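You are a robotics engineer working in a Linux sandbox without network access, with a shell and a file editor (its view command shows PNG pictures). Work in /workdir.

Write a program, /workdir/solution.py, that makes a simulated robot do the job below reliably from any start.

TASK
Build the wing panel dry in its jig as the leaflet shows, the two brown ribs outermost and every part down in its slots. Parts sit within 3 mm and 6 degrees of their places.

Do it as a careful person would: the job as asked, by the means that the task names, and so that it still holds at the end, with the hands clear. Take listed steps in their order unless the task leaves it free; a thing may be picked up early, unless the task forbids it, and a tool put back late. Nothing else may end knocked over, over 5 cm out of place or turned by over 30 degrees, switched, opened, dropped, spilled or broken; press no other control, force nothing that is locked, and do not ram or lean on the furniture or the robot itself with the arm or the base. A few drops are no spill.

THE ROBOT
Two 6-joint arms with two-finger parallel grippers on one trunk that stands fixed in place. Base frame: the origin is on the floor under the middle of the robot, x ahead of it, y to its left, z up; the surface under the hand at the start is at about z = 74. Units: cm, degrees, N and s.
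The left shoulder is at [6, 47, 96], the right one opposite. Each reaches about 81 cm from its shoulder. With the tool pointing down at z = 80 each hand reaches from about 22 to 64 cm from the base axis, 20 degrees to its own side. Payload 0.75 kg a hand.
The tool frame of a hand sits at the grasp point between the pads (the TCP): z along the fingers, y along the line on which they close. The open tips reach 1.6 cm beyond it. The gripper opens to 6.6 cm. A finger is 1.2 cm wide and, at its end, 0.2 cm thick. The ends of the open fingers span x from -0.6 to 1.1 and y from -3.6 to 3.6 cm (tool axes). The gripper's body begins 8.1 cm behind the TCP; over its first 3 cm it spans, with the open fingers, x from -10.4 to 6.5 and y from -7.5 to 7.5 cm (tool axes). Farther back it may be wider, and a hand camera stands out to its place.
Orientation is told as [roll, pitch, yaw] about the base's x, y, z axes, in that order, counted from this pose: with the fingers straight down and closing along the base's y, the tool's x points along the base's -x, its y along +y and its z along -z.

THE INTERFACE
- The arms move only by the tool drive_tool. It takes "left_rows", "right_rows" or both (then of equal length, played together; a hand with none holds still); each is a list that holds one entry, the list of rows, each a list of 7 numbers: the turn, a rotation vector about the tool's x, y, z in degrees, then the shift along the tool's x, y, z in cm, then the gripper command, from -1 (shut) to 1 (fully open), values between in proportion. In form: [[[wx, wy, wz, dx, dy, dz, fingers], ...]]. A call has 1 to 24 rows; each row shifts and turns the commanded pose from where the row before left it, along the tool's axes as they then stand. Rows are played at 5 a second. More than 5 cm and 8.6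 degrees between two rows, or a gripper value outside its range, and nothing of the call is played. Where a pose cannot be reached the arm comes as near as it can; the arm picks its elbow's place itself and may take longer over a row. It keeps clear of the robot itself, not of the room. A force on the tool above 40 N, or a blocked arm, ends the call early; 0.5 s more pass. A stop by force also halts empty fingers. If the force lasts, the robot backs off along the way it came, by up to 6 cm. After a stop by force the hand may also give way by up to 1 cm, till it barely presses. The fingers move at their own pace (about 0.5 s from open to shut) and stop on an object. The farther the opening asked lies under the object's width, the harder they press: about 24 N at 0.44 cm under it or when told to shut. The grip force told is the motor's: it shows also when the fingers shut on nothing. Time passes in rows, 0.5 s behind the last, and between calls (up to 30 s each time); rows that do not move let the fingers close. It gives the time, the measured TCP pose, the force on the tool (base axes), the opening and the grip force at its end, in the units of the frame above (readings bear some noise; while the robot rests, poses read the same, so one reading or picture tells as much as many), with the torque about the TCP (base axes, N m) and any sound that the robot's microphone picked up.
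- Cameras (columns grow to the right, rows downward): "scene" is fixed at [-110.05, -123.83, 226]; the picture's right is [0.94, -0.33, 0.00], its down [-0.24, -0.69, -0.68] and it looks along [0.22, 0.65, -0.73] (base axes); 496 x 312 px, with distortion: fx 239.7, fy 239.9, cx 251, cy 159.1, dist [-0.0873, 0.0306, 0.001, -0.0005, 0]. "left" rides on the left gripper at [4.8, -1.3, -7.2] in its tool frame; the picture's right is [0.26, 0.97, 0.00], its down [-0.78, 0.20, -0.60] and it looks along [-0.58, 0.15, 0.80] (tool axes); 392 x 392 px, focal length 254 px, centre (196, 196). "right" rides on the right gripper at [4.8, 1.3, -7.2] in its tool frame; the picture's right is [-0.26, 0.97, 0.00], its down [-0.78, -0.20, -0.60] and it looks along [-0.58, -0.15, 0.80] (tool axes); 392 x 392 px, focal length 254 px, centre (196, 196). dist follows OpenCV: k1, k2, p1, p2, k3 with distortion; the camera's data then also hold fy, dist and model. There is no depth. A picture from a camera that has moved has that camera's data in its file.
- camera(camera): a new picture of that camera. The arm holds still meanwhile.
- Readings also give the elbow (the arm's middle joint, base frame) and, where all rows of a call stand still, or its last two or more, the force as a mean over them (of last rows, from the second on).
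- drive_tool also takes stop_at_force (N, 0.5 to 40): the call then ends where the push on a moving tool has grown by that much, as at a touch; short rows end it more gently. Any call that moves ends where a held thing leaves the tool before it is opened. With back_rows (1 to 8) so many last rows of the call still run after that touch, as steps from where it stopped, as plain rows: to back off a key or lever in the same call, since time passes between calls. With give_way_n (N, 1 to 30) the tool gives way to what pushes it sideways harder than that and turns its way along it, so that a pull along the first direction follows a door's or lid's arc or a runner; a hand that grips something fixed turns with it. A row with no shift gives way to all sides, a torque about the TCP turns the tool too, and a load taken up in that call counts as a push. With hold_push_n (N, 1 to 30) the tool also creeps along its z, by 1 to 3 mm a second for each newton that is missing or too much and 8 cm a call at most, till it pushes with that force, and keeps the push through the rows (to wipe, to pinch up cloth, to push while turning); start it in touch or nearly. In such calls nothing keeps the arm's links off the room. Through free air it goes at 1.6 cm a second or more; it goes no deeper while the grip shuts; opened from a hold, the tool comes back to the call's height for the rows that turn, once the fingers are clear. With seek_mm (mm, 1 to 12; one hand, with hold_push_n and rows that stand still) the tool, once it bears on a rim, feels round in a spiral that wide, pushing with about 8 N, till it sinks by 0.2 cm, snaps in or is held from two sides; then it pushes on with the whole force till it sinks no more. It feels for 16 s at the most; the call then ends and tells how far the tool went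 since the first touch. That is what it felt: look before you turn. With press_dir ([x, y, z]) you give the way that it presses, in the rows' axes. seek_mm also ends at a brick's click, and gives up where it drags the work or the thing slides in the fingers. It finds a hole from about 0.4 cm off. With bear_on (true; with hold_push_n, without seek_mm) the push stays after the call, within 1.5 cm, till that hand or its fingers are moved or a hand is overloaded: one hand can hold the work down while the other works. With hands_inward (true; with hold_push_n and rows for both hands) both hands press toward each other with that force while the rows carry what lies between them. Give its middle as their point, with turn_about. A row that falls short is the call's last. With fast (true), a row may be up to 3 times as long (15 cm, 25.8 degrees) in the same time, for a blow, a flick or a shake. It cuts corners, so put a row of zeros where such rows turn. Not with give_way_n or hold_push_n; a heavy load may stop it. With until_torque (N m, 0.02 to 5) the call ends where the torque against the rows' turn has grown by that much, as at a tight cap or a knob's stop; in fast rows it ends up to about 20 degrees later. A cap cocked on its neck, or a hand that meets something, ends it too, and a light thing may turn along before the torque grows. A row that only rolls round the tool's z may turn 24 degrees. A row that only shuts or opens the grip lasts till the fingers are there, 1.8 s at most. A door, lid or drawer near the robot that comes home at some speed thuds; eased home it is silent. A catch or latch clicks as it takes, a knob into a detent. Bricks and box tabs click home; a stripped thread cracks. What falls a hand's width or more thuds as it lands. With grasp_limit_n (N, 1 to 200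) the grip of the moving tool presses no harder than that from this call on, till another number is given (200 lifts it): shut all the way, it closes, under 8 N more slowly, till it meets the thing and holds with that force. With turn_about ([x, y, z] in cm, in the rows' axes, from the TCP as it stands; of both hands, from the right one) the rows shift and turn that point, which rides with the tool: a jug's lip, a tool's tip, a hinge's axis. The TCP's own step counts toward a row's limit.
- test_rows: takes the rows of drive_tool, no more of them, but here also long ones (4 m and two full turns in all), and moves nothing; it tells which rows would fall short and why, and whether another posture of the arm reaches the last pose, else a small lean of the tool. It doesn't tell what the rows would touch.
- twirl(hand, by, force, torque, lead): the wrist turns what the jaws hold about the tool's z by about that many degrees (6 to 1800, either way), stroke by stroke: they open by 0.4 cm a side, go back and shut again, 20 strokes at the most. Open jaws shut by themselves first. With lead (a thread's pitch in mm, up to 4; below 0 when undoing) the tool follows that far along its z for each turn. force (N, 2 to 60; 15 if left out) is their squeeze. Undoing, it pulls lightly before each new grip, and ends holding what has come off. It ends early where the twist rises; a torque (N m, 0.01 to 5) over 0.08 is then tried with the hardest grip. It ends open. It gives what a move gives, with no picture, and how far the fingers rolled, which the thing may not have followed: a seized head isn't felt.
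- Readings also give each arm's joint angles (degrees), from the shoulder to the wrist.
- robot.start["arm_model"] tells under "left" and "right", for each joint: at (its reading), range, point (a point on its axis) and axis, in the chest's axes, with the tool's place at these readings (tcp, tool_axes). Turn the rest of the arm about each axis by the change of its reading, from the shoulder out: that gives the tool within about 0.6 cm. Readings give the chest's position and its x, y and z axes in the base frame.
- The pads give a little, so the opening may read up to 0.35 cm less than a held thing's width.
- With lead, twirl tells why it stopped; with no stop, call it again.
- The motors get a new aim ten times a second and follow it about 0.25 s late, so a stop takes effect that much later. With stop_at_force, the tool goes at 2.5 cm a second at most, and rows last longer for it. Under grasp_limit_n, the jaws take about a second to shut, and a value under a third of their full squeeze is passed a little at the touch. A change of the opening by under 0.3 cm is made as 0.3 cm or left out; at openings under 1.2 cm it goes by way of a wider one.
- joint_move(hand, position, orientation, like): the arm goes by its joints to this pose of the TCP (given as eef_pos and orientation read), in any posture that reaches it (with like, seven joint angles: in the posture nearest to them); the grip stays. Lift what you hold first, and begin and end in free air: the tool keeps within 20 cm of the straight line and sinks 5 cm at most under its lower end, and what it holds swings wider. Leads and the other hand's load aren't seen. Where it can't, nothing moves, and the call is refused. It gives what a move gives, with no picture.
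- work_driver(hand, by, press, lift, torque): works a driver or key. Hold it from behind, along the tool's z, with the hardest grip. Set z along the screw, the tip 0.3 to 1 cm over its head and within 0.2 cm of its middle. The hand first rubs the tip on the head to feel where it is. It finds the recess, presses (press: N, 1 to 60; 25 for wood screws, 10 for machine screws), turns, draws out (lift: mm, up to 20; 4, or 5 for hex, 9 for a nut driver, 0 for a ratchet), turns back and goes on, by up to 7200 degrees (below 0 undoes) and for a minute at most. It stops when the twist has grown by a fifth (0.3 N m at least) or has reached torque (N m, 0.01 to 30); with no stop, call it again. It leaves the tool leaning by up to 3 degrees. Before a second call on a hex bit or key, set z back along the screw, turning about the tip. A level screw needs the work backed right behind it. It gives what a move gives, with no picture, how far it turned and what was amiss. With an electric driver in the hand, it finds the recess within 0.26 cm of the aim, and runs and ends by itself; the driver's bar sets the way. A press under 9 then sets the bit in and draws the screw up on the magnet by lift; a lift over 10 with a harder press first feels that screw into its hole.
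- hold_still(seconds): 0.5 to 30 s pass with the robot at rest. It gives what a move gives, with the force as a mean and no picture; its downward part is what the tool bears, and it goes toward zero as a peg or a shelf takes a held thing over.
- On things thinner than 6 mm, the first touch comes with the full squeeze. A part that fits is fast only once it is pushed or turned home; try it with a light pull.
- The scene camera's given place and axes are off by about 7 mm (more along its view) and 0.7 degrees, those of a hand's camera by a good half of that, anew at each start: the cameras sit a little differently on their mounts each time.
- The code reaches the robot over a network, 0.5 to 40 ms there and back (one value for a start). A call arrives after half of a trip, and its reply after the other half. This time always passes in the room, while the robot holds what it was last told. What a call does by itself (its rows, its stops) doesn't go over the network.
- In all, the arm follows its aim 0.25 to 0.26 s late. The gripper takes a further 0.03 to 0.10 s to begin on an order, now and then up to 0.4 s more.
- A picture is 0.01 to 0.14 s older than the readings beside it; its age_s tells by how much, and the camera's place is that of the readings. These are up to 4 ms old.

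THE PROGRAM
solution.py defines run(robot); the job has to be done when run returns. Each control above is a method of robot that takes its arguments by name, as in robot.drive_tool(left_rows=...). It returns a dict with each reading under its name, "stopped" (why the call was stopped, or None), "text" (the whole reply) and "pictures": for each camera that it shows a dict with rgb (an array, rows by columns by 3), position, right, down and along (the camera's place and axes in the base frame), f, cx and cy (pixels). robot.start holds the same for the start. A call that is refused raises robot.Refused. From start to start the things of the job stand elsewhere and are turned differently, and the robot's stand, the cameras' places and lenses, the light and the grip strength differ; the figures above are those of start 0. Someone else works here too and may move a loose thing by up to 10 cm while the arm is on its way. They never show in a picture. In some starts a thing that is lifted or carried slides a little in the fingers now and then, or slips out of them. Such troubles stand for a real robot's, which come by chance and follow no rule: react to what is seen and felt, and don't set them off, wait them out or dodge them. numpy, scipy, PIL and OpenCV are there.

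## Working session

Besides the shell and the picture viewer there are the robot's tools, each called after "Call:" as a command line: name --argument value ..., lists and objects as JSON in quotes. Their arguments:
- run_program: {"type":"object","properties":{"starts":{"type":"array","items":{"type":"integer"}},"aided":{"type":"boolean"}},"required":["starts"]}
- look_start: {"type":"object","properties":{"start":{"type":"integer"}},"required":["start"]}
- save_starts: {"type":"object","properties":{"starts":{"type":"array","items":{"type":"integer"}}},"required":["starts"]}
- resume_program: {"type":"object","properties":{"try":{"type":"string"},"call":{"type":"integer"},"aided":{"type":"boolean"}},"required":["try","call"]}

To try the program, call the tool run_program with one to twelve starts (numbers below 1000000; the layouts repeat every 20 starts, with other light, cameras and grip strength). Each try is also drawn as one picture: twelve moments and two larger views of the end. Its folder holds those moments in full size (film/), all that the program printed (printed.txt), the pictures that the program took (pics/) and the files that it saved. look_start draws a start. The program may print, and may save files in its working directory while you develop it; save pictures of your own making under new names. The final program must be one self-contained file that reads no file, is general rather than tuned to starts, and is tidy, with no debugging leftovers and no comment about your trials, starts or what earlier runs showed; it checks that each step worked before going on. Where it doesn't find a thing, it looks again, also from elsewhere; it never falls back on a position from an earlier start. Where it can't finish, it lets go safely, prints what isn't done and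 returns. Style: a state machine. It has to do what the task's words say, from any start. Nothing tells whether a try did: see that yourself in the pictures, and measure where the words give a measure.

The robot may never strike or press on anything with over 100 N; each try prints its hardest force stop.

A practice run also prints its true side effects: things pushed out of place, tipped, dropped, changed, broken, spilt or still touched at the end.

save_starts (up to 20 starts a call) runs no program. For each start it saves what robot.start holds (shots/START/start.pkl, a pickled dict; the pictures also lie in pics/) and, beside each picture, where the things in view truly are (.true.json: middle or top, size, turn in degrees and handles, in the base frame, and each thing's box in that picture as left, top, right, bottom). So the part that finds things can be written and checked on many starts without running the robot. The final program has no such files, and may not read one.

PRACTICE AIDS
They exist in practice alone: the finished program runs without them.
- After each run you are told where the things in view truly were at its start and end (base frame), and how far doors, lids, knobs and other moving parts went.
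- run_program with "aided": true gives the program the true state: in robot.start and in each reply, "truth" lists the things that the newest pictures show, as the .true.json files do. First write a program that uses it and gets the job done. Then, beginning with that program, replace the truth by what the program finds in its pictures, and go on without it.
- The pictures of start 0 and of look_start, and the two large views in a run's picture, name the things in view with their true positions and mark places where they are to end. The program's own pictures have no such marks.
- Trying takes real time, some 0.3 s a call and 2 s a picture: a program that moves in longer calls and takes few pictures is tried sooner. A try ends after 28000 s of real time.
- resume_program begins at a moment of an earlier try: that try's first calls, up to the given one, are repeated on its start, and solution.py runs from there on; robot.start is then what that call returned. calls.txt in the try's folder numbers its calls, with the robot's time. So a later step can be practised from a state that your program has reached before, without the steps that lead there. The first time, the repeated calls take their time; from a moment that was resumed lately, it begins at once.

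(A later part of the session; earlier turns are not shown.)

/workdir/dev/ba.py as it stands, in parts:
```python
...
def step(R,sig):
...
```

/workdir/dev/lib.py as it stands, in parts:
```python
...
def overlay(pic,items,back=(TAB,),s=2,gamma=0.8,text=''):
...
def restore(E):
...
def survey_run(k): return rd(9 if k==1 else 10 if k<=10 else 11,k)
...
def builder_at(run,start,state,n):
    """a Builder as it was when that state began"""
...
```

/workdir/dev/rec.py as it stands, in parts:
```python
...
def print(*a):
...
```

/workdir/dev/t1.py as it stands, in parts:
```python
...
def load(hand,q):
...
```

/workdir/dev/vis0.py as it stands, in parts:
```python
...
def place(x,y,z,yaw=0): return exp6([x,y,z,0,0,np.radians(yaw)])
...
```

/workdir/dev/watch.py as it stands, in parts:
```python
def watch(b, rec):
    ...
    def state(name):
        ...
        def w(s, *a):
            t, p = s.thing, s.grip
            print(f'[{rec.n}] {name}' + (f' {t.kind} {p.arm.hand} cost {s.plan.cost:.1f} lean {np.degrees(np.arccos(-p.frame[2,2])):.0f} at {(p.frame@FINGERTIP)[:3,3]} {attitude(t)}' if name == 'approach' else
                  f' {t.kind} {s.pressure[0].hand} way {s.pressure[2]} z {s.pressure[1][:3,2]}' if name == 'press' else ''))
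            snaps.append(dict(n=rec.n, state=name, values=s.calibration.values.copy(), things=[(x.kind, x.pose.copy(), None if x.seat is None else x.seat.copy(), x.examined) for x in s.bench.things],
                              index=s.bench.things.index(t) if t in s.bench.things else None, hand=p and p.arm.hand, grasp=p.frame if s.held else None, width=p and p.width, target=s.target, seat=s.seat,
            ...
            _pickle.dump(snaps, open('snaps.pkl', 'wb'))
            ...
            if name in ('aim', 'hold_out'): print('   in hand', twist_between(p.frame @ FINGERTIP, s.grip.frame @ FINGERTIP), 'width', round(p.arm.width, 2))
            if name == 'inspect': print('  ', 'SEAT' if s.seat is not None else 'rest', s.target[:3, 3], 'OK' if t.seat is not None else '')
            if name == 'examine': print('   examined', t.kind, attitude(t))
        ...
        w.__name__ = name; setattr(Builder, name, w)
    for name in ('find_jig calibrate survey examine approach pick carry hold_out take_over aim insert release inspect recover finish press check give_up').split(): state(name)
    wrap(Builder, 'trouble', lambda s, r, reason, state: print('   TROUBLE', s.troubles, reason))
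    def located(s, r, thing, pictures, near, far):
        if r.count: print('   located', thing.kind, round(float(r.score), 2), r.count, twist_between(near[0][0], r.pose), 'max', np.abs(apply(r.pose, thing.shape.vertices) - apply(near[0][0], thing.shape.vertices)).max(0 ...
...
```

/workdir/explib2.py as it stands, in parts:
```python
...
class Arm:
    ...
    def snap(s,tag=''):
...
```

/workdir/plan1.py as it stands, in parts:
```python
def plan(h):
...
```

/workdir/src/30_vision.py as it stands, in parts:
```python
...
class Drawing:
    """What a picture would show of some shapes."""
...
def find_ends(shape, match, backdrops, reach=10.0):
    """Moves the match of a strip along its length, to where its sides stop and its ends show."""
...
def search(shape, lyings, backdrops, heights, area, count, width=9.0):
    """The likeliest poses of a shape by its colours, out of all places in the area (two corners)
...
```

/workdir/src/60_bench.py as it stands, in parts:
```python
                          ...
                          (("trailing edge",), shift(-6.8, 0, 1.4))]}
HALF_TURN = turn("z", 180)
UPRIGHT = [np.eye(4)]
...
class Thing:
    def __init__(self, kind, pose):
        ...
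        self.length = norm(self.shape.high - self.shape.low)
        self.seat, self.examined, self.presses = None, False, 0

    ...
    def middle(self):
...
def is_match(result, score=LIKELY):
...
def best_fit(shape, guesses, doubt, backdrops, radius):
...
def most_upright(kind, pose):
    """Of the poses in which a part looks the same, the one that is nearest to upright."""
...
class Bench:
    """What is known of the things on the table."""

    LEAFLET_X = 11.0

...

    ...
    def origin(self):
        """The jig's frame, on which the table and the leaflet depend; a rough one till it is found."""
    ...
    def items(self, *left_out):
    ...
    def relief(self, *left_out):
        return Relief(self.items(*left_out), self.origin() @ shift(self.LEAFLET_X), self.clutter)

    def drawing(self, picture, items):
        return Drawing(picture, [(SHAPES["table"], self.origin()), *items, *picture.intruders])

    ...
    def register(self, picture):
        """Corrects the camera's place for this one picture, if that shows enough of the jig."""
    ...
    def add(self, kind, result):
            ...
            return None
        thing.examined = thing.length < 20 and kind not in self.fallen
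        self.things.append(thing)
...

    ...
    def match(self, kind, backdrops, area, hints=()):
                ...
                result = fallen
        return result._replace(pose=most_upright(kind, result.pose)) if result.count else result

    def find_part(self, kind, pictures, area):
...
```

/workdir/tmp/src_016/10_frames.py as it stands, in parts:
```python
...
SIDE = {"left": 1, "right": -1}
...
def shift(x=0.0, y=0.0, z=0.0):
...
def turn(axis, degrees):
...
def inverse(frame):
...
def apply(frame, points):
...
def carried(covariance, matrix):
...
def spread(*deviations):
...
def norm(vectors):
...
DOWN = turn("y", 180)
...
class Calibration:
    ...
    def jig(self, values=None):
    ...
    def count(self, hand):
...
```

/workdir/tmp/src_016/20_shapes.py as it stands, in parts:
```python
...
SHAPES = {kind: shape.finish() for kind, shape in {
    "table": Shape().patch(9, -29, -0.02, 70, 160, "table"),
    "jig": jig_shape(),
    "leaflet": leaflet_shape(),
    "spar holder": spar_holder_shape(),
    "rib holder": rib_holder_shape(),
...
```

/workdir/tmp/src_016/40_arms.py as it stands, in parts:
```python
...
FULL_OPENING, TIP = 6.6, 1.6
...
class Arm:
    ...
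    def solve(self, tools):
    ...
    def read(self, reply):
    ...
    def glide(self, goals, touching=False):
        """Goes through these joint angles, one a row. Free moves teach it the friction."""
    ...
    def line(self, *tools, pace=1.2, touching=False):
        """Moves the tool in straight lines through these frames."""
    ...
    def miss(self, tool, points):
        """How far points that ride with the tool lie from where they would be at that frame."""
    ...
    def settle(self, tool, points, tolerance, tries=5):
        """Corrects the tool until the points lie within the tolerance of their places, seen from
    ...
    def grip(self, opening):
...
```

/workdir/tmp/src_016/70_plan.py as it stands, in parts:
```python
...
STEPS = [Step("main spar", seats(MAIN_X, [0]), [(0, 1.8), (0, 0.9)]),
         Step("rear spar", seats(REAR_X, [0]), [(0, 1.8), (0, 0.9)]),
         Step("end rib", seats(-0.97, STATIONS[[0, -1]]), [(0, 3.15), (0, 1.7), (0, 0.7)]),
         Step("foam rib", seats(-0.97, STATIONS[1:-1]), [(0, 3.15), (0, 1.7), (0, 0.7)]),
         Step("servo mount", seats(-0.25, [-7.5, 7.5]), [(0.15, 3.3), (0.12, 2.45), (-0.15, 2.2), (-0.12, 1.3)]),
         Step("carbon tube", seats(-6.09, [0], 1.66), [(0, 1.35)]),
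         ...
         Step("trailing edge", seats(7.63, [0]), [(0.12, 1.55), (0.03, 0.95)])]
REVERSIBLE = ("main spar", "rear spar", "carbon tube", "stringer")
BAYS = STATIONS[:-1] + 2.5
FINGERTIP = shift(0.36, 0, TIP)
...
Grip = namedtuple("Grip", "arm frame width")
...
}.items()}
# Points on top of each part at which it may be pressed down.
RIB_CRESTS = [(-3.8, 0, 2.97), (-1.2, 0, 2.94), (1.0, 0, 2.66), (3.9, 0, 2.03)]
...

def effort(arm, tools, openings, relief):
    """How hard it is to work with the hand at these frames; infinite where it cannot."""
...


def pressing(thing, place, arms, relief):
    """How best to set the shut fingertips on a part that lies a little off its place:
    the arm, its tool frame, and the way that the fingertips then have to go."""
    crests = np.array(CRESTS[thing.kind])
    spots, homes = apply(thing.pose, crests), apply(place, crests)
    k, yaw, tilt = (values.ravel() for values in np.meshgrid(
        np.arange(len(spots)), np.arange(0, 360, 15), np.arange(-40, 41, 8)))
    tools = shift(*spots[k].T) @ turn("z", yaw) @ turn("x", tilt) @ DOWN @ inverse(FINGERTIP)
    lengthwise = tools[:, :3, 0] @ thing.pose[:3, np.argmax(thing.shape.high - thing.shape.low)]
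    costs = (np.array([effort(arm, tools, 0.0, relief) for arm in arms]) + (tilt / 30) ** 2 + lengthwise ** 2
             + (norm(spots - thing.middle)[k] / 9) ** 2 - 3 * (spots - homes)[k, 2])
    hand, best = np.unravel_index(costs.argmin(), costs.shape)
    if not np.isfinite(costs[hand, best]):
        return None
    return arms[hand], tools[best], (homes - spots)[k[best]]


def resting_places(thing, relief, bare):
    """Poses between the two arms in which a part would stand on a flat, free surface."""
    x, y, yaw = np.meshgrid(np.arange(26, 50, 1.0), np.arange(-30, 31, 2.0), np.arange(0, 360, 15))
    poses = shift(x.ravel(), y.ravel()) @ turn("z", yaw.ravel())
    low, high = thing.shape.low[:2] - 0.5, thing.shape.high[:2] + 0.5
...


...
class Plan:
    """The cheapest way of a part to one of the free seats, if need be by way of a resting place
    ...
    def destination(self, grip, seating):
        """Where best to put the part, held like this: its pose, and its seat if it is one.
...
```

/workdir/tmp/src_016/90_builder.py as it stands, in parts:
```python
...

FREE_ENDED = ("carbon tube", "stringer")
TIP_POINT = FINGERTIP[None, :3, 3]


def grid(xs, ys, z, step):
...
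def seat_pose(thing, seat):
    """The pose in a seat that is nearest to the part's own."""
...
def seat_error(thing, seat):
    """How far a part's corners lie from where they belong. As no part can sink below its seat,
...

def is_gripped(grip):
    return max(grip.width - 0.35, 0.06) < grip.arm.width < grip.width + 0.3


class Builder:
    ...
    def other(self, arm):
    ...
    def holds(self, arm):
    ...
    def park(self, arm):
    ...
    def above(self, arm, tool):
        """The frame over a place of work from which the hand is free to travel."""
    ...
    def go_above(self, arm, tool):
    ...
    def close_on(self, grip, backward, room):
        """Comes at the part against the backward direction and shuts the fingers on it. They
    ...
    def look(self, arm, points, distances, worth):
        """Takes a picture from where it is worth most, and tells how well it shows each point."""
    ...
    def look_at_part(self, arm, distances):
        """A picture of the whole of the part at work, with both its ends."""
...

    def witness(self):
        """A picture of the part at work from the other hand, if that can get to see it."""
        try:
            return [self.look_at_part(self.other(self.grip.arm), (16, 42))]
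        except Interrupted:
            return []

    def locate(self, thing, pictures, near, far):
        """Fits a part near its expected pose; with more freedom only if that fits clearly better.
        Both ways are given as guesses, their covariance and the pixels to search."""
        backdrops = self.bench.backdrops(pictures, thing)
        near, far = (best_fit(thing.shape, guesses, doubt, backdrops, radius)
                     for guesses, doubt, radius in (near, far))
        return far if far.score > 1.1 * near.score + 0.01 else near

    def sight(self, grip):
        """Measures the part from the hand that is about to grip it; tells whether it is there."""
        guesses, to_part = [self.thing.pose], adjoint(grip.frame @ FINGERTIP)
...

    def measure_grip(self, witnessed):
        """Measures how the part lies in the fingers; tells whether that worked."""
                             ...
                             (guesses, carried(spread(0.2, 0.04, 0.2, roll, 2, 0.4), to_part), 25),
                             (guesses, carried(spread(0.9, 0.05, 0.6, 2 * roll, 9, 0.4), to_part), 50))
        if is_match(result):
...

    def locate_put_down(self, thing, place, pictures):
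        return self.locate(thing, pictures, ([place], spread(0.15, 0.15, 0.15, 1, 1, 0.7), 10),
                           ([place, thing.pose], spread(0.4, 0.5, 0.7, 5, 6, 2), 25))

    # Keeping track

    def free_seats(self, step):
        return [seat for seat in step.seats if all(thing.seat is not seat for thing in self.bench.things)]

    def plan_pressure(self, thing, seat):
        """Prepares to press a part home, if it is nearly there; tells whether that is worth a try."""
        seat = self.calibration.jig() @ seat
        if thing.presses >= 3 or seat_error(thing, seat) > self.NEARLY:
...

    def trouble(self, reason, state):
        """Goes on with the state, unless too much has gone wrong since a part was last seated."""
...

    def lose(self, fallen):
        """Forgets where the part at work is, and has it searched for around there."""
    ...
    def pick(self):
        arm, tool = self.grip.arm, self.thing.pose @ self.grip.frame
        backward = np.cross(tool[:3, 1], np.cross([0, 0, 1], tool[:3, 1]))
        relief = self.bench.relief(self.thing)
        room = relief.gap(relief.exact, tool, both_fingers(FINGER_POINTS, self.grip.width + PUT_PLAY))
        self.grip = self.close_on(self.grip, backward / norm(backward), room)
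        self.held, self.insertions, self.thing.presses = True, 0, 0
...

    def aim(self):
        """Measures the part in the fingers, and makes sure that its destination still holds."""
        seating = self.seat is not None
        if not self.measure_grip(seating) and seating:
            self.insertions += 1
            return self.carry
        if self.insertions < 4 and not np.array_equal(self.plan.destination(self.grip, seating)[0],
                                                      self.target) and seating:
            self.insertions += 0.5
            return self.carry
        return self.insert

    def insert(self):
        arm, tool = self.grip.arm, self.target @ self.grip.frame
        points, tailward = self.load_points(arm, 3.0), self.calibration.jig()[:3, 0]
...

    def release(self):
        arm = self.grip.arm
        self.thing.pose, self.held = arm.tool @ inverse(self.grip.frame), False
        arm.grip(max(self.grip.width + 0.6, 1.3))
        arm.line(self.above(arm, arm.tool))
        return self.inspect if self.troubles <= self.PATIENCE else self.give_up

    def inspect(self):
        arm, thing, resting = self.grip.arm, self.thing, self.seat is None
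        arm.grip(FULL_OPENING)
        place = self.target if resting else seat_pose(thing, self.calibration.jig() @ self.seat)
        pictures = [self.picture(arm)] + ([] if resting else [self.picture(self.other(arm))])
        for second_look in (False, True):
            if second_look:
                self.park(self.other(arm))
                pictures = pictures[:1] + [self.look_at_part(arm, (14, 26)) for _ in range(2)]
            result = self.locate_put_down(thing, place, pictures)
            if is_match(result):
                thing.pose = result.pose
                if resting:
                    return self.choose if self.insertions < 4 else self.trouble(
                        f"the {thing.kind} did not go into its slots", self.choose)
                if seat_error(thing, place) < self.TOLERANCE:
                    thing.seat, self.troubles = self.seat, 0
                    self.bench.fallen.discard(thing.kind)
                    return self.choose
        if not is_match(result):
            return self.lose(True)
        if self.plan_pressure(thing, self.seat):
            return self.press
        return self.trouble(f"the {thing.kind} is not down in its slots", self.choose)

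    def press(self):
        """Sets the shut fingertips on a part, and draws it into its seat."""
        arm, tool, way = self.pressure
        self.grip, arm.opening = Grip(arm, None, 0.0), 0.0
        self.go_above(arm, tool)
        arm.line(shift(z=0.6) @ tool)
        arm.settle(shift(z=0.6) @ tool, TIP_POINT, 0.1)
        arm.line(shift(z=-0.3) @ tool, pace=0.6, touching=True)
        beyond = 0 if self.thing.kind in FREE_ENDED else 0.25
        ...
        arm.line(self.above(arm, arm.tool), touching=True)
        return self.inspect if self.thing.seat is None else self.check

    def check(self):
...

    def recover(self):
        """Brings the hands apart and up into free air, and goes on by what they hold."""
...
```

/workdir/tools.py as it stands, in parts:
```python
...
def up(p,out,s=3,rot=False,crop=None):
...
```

View /workdir/tmp/a.png

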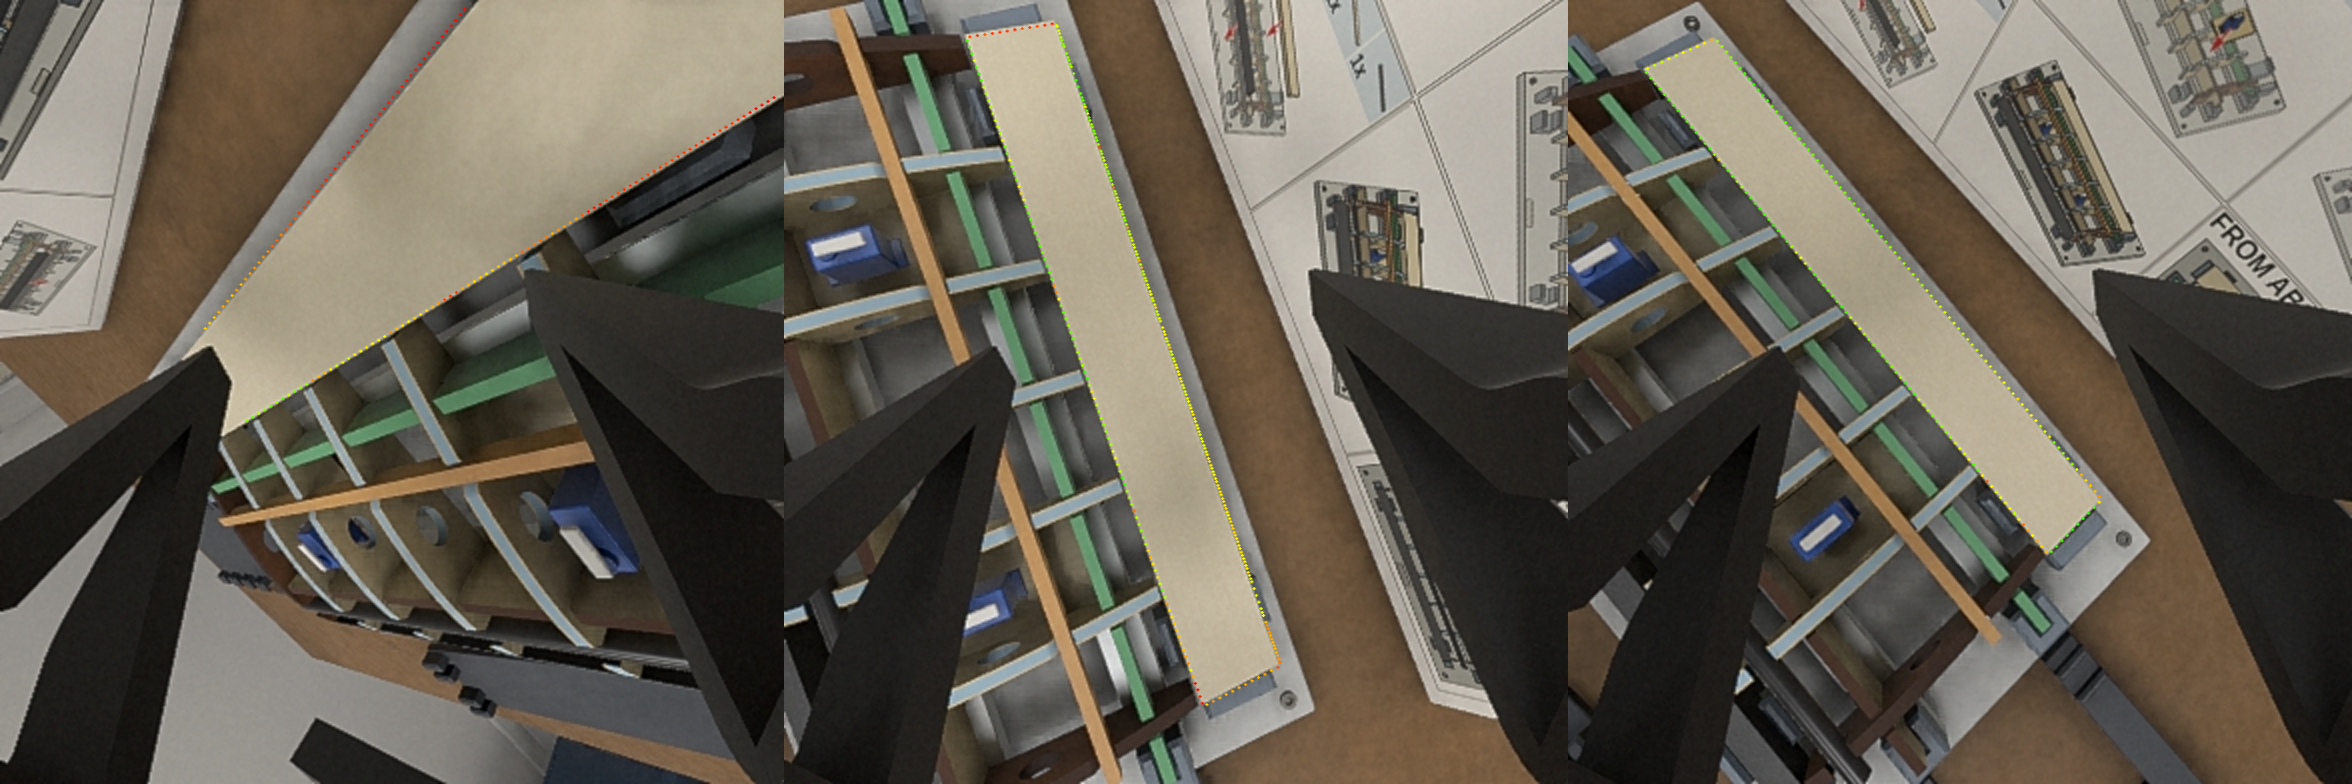

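```bash
cd /workdir; cat > tmp/ed.py <<'E'
def sub(f,a,b):
    f='/workdir/src/'+f if '/' not in f else f
    s=open(f).read(); assert s.count(a)==1,(f,a,s.count(a)); s=s.replace(a,b); open(f,'w').write(s)
def between(f,a,b,new):
    f='/workdir/src/'+f if '/' not in f else f
    s=open(f).read(); assert s.count(a)==1,(f,a,s.count(a)); i=s.index(a); j=s.index(b,i+1); open(f,'w').write(s[:i]+new+s[j:])
E
python3 - <<'E'
import sys; sys.path.insert(0,'/workdir/tmp')
from ed import *
f='60_bench.py'
sub(f,'''        return result._replace(pose=most_upright(kind, result.pose)) if result.count else result
''','''        if not is_match(result):
            return result
        if kind in STRIPS:
            result = find_ends(SHAPES[kind], result, backdrops)
        return result._replace(pose=most_upright(kind, result.pose))
''')
sub(f,'HALF_TURN = turn("z", 180)','''FREE_ENDED = ("carbon tube", "stringer")
REVERSIBLE = ("main spar", "rear spar", *FREE_ENDED)
STRIPS = (*REVERSIBLE, "leading edge", "trailing edge")
HALF_TURN = turn("z", 180)''')
sub(f,'self.seat, self.examined, self.presses = None, False, 0','self.seat, self.examined, self.presses, self.doubts = None, False, 0, 0')
sub(f,'thing.examined = thing.length < 20 and kind not in self.fallen','thing.examined = kind not in STRIPS and kind not in self.fallen')
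sub(f,'''        return Drawing(picture, [(SHAPES["table"], self.origin()), *items, *picture.intruders])''',
'''        furniture = [(SHAPES["table"], self.origin()), (SHAPES["leaflet"], self.origin() @ self.LEAFLET)]
        return Drawing(picture, furniture + items + picture.intruders)''')
sub(f,'LEAFLET_X = 11.0','LEAFLET = shift(11.0)')
sub(f,'self.origin() @ shift(self.LEAFLET_X)','self.origin() @ self.LEAFLET')
f='70_plan.py'
sub(f,'REVERSIBLE = ("main spar", "rear spar", "carbon tube", "stringer")\n','')
between(f,'# Points on top of each part at which','def effort(','''# Points on each part at which the fingertips may press it down. Where the
# fourth number is not zero they stand beside it and push that way along x first.
RIB_CRESTS = [(-3.8, 0, 2.97, 0), (-1.2, 0, 2.94, 0), (1.0, 0, 2.66, 0), (3.9, 0, 2.03, 0)]
PRESS_POINTS = {"end rib": RIB_CRESTS, "foam rib": RIB_CRESTS, "servo mount": [(-1.0, 0, 2.9, 0)],
                **{kind: [(x, y, z, way) for y in BAYS for x, z, way in points] for kind, points in {
                    "main spar": [(0, 2.9, 0)], "rear spar": [(0, 1.8, 0)], "carbon tube": [(0, 1.0, 0)],
                    "stringer": [(0, 0.8, 0)], "leading edge": [(0.5, 2.09, 0)],
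                    "trailing edge": [(-1.2, 1.1, 0), (1.2, 0.45, 0), (1.9, 0.1, -1), (-1.9, 0.9, 1)]}.items()}}


''')
between(f,'def pressing(','def resting_places(','''def pressing(thing, place, arms, relief):
    """How best to set the shut fingertips on a part that lies a little off its place:
    the arm, its tool frame, and the way that the fingertips then have to go."""
    points, sideways = np.split(np.array(PRESS_POINTS[thing.kind]), [3], 1)
    spots, homes, pushes = apply(thing.pose, points), apply(place, points), sideways * place[:3, 0]
    need = (spots - homes)[:, 2] + 4 * (((homes - spots) * pushes).sum(1) - 0.15 * norm(pushes))
    spots -= 0.8 * pushes
    k, yaw, tilt = (values.ravel() for values in np.meshgrid(
        np.arange(len(spots)), np.arange(0, 360, 15), np.arange(-40, 41, 8)))
    tools = shift(*spots[k].T) @ turn("z", yaw) @ turn("x", tilt) @ DOWN @ inverse(FINGERTIP)
    lengthwise = tools[:, :3, 0] @ thing.pose[:3, np.argmax(thing.shape.high - thing.shape.low)]
    costs = (np.array([effort(arm, tools, 0.0, relief) for arm in arms]) + (tilt / 30) ** 2
             + np.where(sideways[k, 0], 1 - lengthwise ** 2, lengthwise ** 2)
             + (norm(spots - thing.middle)[k] / 9) ** 2 - 8 * need[k])
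    hand, best = np.unravel_index(costs.argmin(), costs.shape)
    if not np.isfinite(costs[hand, best]):
        return None
    return arms[hand], tools[best], (homes - spots)[k[best]]


''')
f='90_builder.py'
sub(f,'FREE_ENDED = ("carbon tube", "stringer")\n','')
between(f,'    def witness(self):','    def sight(self','''    def witness(self):
        """A picture of the part at work from the other hand, if that can get to see it."""
        try:
            return [self.bench.register(self.look_at_part(self.other(self.grip.arm), (16, 42)))]
        except Interrupted:
            return []

    def locate(self, thing, pictures, near, far, sliding=False):
        """Fits a part near its expected pose; with more freedom only if that fits clearly better.
        Both ways are given as guesses, their covariance and the pixels to search."""
        backdrops = self.bench.backdrops(pictures, thing)
        near, far = (best_fit(thing.shape, guesses, doubt, backdrops, radius)
                     for guesses, doubt, radius in (near, far))
        result = far if far.score > 1.1 * near.score + 0.01 else near
        return find_ends(thing.shape, result, backdrops) if sliding and is_match(result) else result

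''')
sub(f,'''(guesses, carried(spread(0.9, 0.05, 0.6, 2 * roll, 9, 0.4), to_part), 50))''','''(guesses, carried(spread(0.9, 0.05, 0.6, 2 * roll, 9, 0.4), to_part), 50),
                             self.thing.kind in STRIPS and len(pictures) > 1)''')
between(f,'    def locate_put_down(','    # Keeping track','''    def locate_put_down(self, thing, place, pictures):
        return self.locate(thing, pictures, ([place], spread(0.15, 0.15, 0.15, 1, 1, 0.7), 10),
                           ([place, thing.pose], spread(0.4, 0.5, 0.7, 5, 6, 2), 25), thing.kind in FREE_ENDED)

    def see_put_down(self, pictures):
        """Finds the part at work near its destination; tells whether it is there."""
        result = self.locate_put_down(self.thing, self.destination(), list(map(self.bench.register, pictures)))
        if is_match(result):
            self.thing.pose = result.pose
        return is_match(result)

''')
between(f,'    def plan_pressure(','    def trouble(','''    def destination(self):
        return self.target if self.seat is None else seat_pose(self.thing, self.calibration.jig() @ self.seat)

    def is_in_place(self):
        return self.seat is None or seat_error(self.thing, self.destination()) < self.TOLERANCE

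    def is_covered(self):
        """Whether the part at work lies under others that are seated."""
        order = [step.kind for step in STEPS]
        return self.thing.kind in order[:4] and any(
            thing.seat is not None and order.index(thing.kind) > max(1, order.index(self.thing.kind))
            for thing in self.bench.things if thing.kind != "foam rib" or self.thing.kind != "end rib")

    def accept(self):
        """Books the part at work as being where it was to go."""
        if self.seat is not None:
            self.thing.seat, self.troubles = self.seat, 0
            self.bench.fallen.discard(self.thing.kind)
        elif self.insertions >= 4:
            return self.trouble(f"the {self.thing.kind} did not go into its slots", self.choose)
        return self.choose

''')
between(f,'    def aim(self):','    def insert(self):','''    def aim(self):
        """Measures the part in the fingers, and makes sure that its destination still holds."""
        if self.seat is None:
            self.measure_grip(False)
            return self.insert
        if self.measure_grip(True):
            target, seat = self.plan.destination(self.grip, True)
            if seat is self.seat and target[:3, 1] @ self.target[:3, 1] > 0:
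                self.target = target
                return self.insert
        self.insertions += 1
        return self.carry

''')
between(f,'    def release(self):','    def recover(self):','''    def release(self):
        arm = self.grip.arm
        self.thing.pose, self.held = arm.tool @ inverse(self.grip.frame), False
        arm.grip(max(self.grip.width + 0.6, 1.3))
        clear = shift(*2 * way_out(arm.tool)) @ arm.tool
        arm.line(clear, self.above(arm, clear))
        return self.inspect if self.troubles <= self.PATIENCE else self.give_up

    def inspect(self):
        """Looks at the part from where the hands are."""
        self.grip.arm.grip(FULL_OPENING)
        arms = [self.grip.arm] if self.seat is None else self.arms.values()
        seen = self.see_put_down([self.picture(arm) for arm in arms])
        return self.accept() if seen and self.is_in_place() else self.scrutinise

    def scrutinise(self):
        """Takes a close look at a part that does not seem to be where it was put."""
        thing = self.thing
        arm = self.grip.arm = max(self.arms.values(), key=lambda arm: SIDE[arm.hand] * thing.middle[1])
        self.park(self.other(arm))
        if not self.see_put_down([self.look_at_part(arm, (14, 26)) for _ in range(3)]):
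            return self.accept() if self.is_covered() else self.lose(True)
        if self.is_in_place():
            return self.accept()
        if thing.presses < 3 and seat_error(thing, self.destination()) < self.NEARLY:
            thing.presses += 1
            self.pressure = pressing(thing, self.destination(), list(self.arms.values()), self.bench.relief(thing))
            if self.pressure:
                return self.press
        return self.trouble(f"the {thing.kind} is not down in its slots",
                            self.give_up if self.is_covered() else self.choose)

    def press(self):
        """Sets the shut fingertips on a part, draws it to its seat and presses it down."""
        arm, tool, way = self.pressure
        self.grip, arm.opening = Grip(arm, None, 0.0), 0.0
        self.go_above(arm, tool)
        arm.line(shift(z=0.8) @ tool)
        arm.settle(shift(z=0.8) @ tool, TIP_POINT, 0.1)
        lead = np.array([0, 0, -0.3])
        arm.line(shift(*lead) @ tool, pace=0.6, touching=True)
        goal = shift(*way[:2]) @ tool
        for sinking in (0, 0, min(way[2], 0) - 0.1):
            pull = np.clip(-arm.miss(goal, TIP_POINT)[0, :2], -1.5, 1.5)
            pull = np.clip(lead[:2] + pull, way[:2] - 0.3, way[:2] + 0.3) - lead[:2]
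            leads = lead + np.linspace(0.2, 1, 5)[:, None] * np.r_[pull, sinking]
            arm.glide(arm.solve(shift(*leads.T) @ tool), touching=True)
            lead = leads[-1]
        arm.line(self.above(arm, arm.tool), touching=True)
        return self.scrutinise

    def check(self):
        """Looks the whole panel over for a part that has shifted since it was seated."""
        pictures, points = [], apply(self.calibration.jig(), grid((-10, 10), (-16, 16), 4, 4))
        for arm in self.arms.values():
            self.park(self.other(arm))
            need = np.ones(len(points))
            for _ in range(2):
                picture, shown = self.look(arm, points, (18, 30), lambda _, shown: shown @ need)
                need *= 1 - 0.8 * shown
                pictures.append(self.bench.register(picture))
        for thing in [thing for thing in self.bench.things if thing.seat is not None and thing.doubts < 2]:
            self.thing, self.seat = thing, thing.seat
            if not (self.see_put_down(pictures) and self.is_in_place()):
                thing.seat, thing.doubts = None, thing.doubts + 1
                return self.scrutinise
        return self.finish

''')
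sub(f,'''        arm = self.grip.arm = max(self.arms''','''        arm = max(self.arms''')
sub(f,'''        result = self.locate_put_down(self.thing, self.destination(), list(map(self.bench.register, pictures)))
''','''        thing, place = self.thing, self.destination()
        result = self.locate(thing, pictures, ([place], spread(0.15, 0.15, 0.15, 1, 1, 0.7), 10),
                             ([place, thing.pose], spread(0.4, 0.5, 0.7, 5, 6, 2), 25), thing.kind in FREE_ENDED)
''')
between(f,'    def locate_put_down(','    def see_put_down','')
sub(f,'self.see_put_down([self.picture(arm) for arm in arms])','self.see_put_down([self.bench.register(self.picture(arm)) for arm in arms])')
sub(f,'''        if not self.see_put_down([self.look_at_part(arm, (14, 26)) for _ in range(3)]):''','''        if not self.see_put_down([self.bench.register(self.look_at_part(arm, (14, 26))) for _ in range(3)]):''')
sub(f,'''            return self.inspect if self.thing.seat is None else self.check
        return self.choose if''','''            return self.scrutinise
        return self.choose if''')
sub(f,'''        backward = np.cross(tool[:3, 1], np.cross([0, 0, 1], tool[:3, 1]))
''','')
sub(f,'self.close_on(self.grip, backward / norm(backward), room)','self.close_on(self.grip, way_out(tool), room)')
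sub(f,'''def is_gripped(grip):''','''def way_out(tool):
    """The direction, along the faces of the fingers, that is nearest to straight up."""
    direction = np.cross(tool[:3, 1], np.cross([0, 0, 1], tool[:3, 1]))
    return direction / norm(direction)


def is_gripped(grip):''')
sub('/workdir/dev/watch.py','release inspect recover','release inspect scrutinise recover')
sub('/workdir/dev/watch.py',"def located(s, r, thing, pictures, near, far):","def located(s, r, thing, pictures, near, far, *a):")
sub('/workdir/dev/watch.py',"if name == 'inspect': print(","if name in ('inspect', 'scrutinise'): print(")
E
cat > dev/resume.py <<'E'


def resume(b, rec, run, start, state, n):
    d = f'/workdir/runs/{run:03d}_start{start}/'; E = _pickle.load(open(d + 'end.pkl', 'rb'))
    s = [s for s in _pickle.load(open(d + 'snaps.pkl', 'rb')) if s['n'] == n and s['state'] == state][0]
    cal = b.calibration; cal.values = s['values']; cal.sightings = E['sightings']; cal.expected = E['expected']; cal.covariance = E['covariance']
    b.bench.bare = E['bare'].astype(np.float32)
    same = lambda seat: None if seat is None else [x for st in STEPS for x in st.seats if np.allclose(x, seat)][0]
    for kind, pose, seat, ex in s['things']:
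        t = Thing(kind, pose); t.examined = ex; t.seat = same(seat); b.bench.things.append(t)
    for h, a in b.arms.items(): a.trim, a.command, a.opening = s['arms'][h]; a.in_step = True
    b.step = next((st for st in STEPS if b.free_seats(st)), None)
    b.bench.fallen = s['fallen']; b.areas = s['areas']; b.seat = same(s['seat']); b.target = s['target']; b.plan = True
    if s['index'] is not None: b.thing = b.bench.things[s['index']]
    if s['hand']: b.grip = Grip(b.arms[s['hand']], s['grasp'], s['width'])
    if s['grasp'] is not None: b.held = True; b.plan = Plan(b.thing, b.free_seats(b.step), list(b.arms.values()), b.bench, 0)
E
cat > tmp/x.py <<'E'
def meddle(b, rec):
    resume(b, rec, 16, 32, 'press', 743); b.start = b.scrutinise
E
./mk dev "dev/resume.py tmp/x.py"; cat > dev/t_a.py <<'E'
from lib import *
for k,n in((32,743),(20,703),(28,887)):
    B=builder_at(16,k,'press',n); th=B.thing; seat=B.calibration.jig()@B.snap['seat']
    arm,tool,way=pressing(th,seat,list(B.arms.values()),B.bench.relief(th)); print(arm.hand,apply(inverse(seat)@tool,TIP_POINT),tool[:3,2],tool[:3,1],way)
ims=[]
L,E=survey_run(17); cal=restore(E); P=pictures(L,cal); b=Bench(cal)
for p in P[:12]: ims.append(overlay(p,[(SHAPES['leaflet'],b.origin()@b.LEAFLET)],s=1))
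cv2.imwrite('tmp/a.png',np.vstack([np.hstack(ims[:4]),np.hstack(ims[4:8]),np.hstack(ims[8:])]))
E
python3 dev/t_a.py
```

```text
2391 solution.py
right [[  3.14 -12.48   0.86]] [ 0.51  0.14 -0.85] [0.82 0.22 0.53] [-1.24 -0.02 -0.76]
right [[  3.44 -12.47   0.93]] [ 0.56  0.32 -0.77] [-0.66 -0.38 -0.64] [-1.54 -0.01 -0.83]
right [[ 1.26 -2.46  0.94]] [ 0.37  0.37 -0.85] [-0.6  -0.6  -0.53] [-0.06 -0.04 -0.49]
```

View /workdir/tmp/a.png

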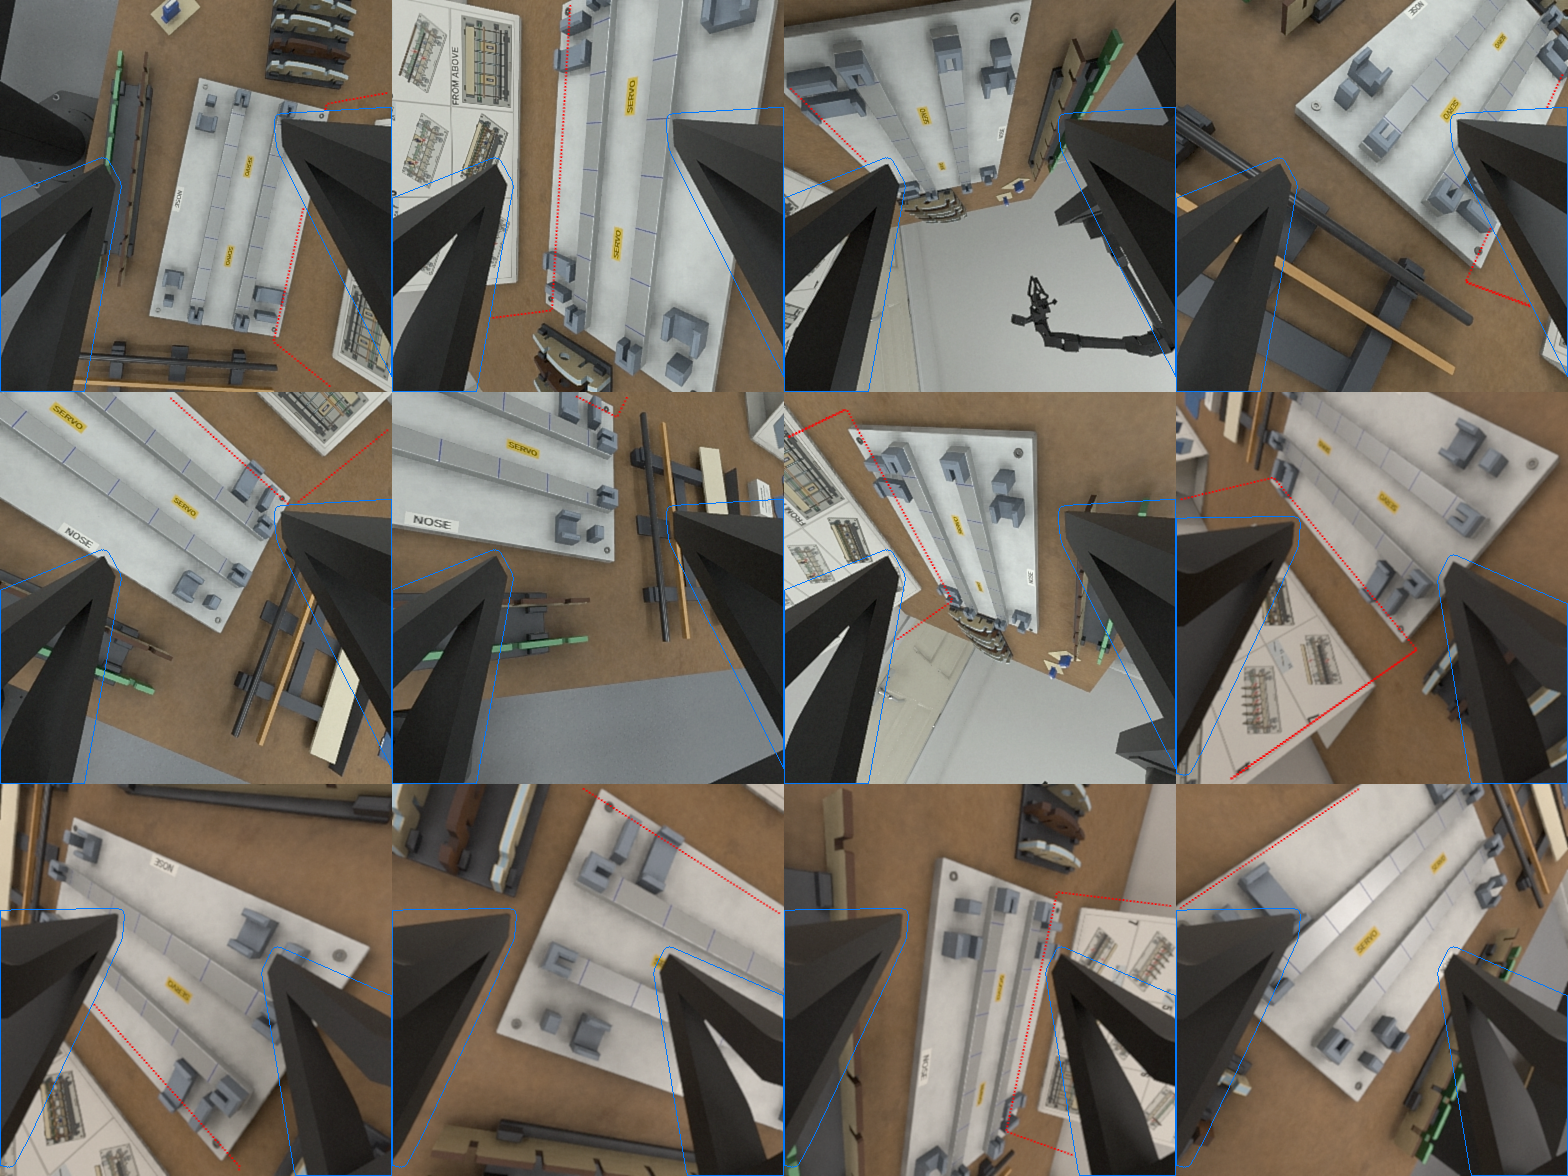

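```bash
cd /workdir && ls && wc -l src/*.py && cat mk && ls dev tmp runs | head -120
```

```text
__pycache__
dev
explib.py
explib2.py
kin.py
mk
pics
plan1.py
plan2.py
plan3.py
runs
shots
solution.py
src
start0
tmp
tools.py
   227 src/10_frames.py
   265 src/20_shapes.py
   405 src/30_vision.py
   158 src/40_arms.py
   139 src/50_room.py
   291 src/60_bench.py
   265 src/70_plan.py
   547 src/90_builder.py
  2297 total
#!/bin/sh
# ./mk dev|final
cd /workdir
if [ "$1" = final ]; then cat src/*.py > solution.py; else cat src/*.py dev/rec.py dev/watch.py $2 > solution.py; fi
python3 -m py_compile solution.py && wc -l solution.py
dev:
ba.py
cases.py
col.py
fit0.py
fric.py
kerr.py
kerr2.py
kerr3.py
lib.py
m.py
models0.py
ov.py
par
rec.py
resume.py
t1.py
t2.py
t3.py
t_a.py
t_ax.py
t_axs.py
t_cal.py
t_ck.py
t_cks.py
t_col.py
t_col2.py
t_e.py
t_find.py
t_h.py
t_jig.py
t_plan.py
t_reg.py
t_reg2.py
t_regs.py
t_sc.py
t_score.py
t_scs.py
t_v.py
t_x.py
vis0.py
watch.py

runs:
002_start1
003_start0
004_start2
005_start2
006_start2
006_start5
007_start2
007_start5
008_start2
009_start1
010_start0
010_start10
010_start2
010_start3
010_start4
010_start5
010_start6
010_start7
010_start8
010_start9
011_start11
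011_start12
011_start13
011_start14
011_start15
011_start16
011_start17
011_start18
011_start19
012_start2
013_start2
014_start2
015_start0
015_start1
015_start2
015_start3
015_start4
015_start5
015_start6
015_start7
016_start20
016_start24
016_start26
016_start28
016_start32
016_start37

tmp:
a.png
ax.txt
ax_20.pkl
ax_24.pkl
b.png
ba.pkl
bare0.npy
bare1.npy
bare10.npy
bare11.npy
bare12.npy
bare13.npy
bare14.npy
bare15.npy
bare16.npy
bare17.npy
bare18.npy
bare19.npy
bare2.npy
bare3.npy
bare4.npy
bare5.npy
bare6.npy
bare7.npy
bare8.npy
bare9.npy
c.png
cal2.pkl
```

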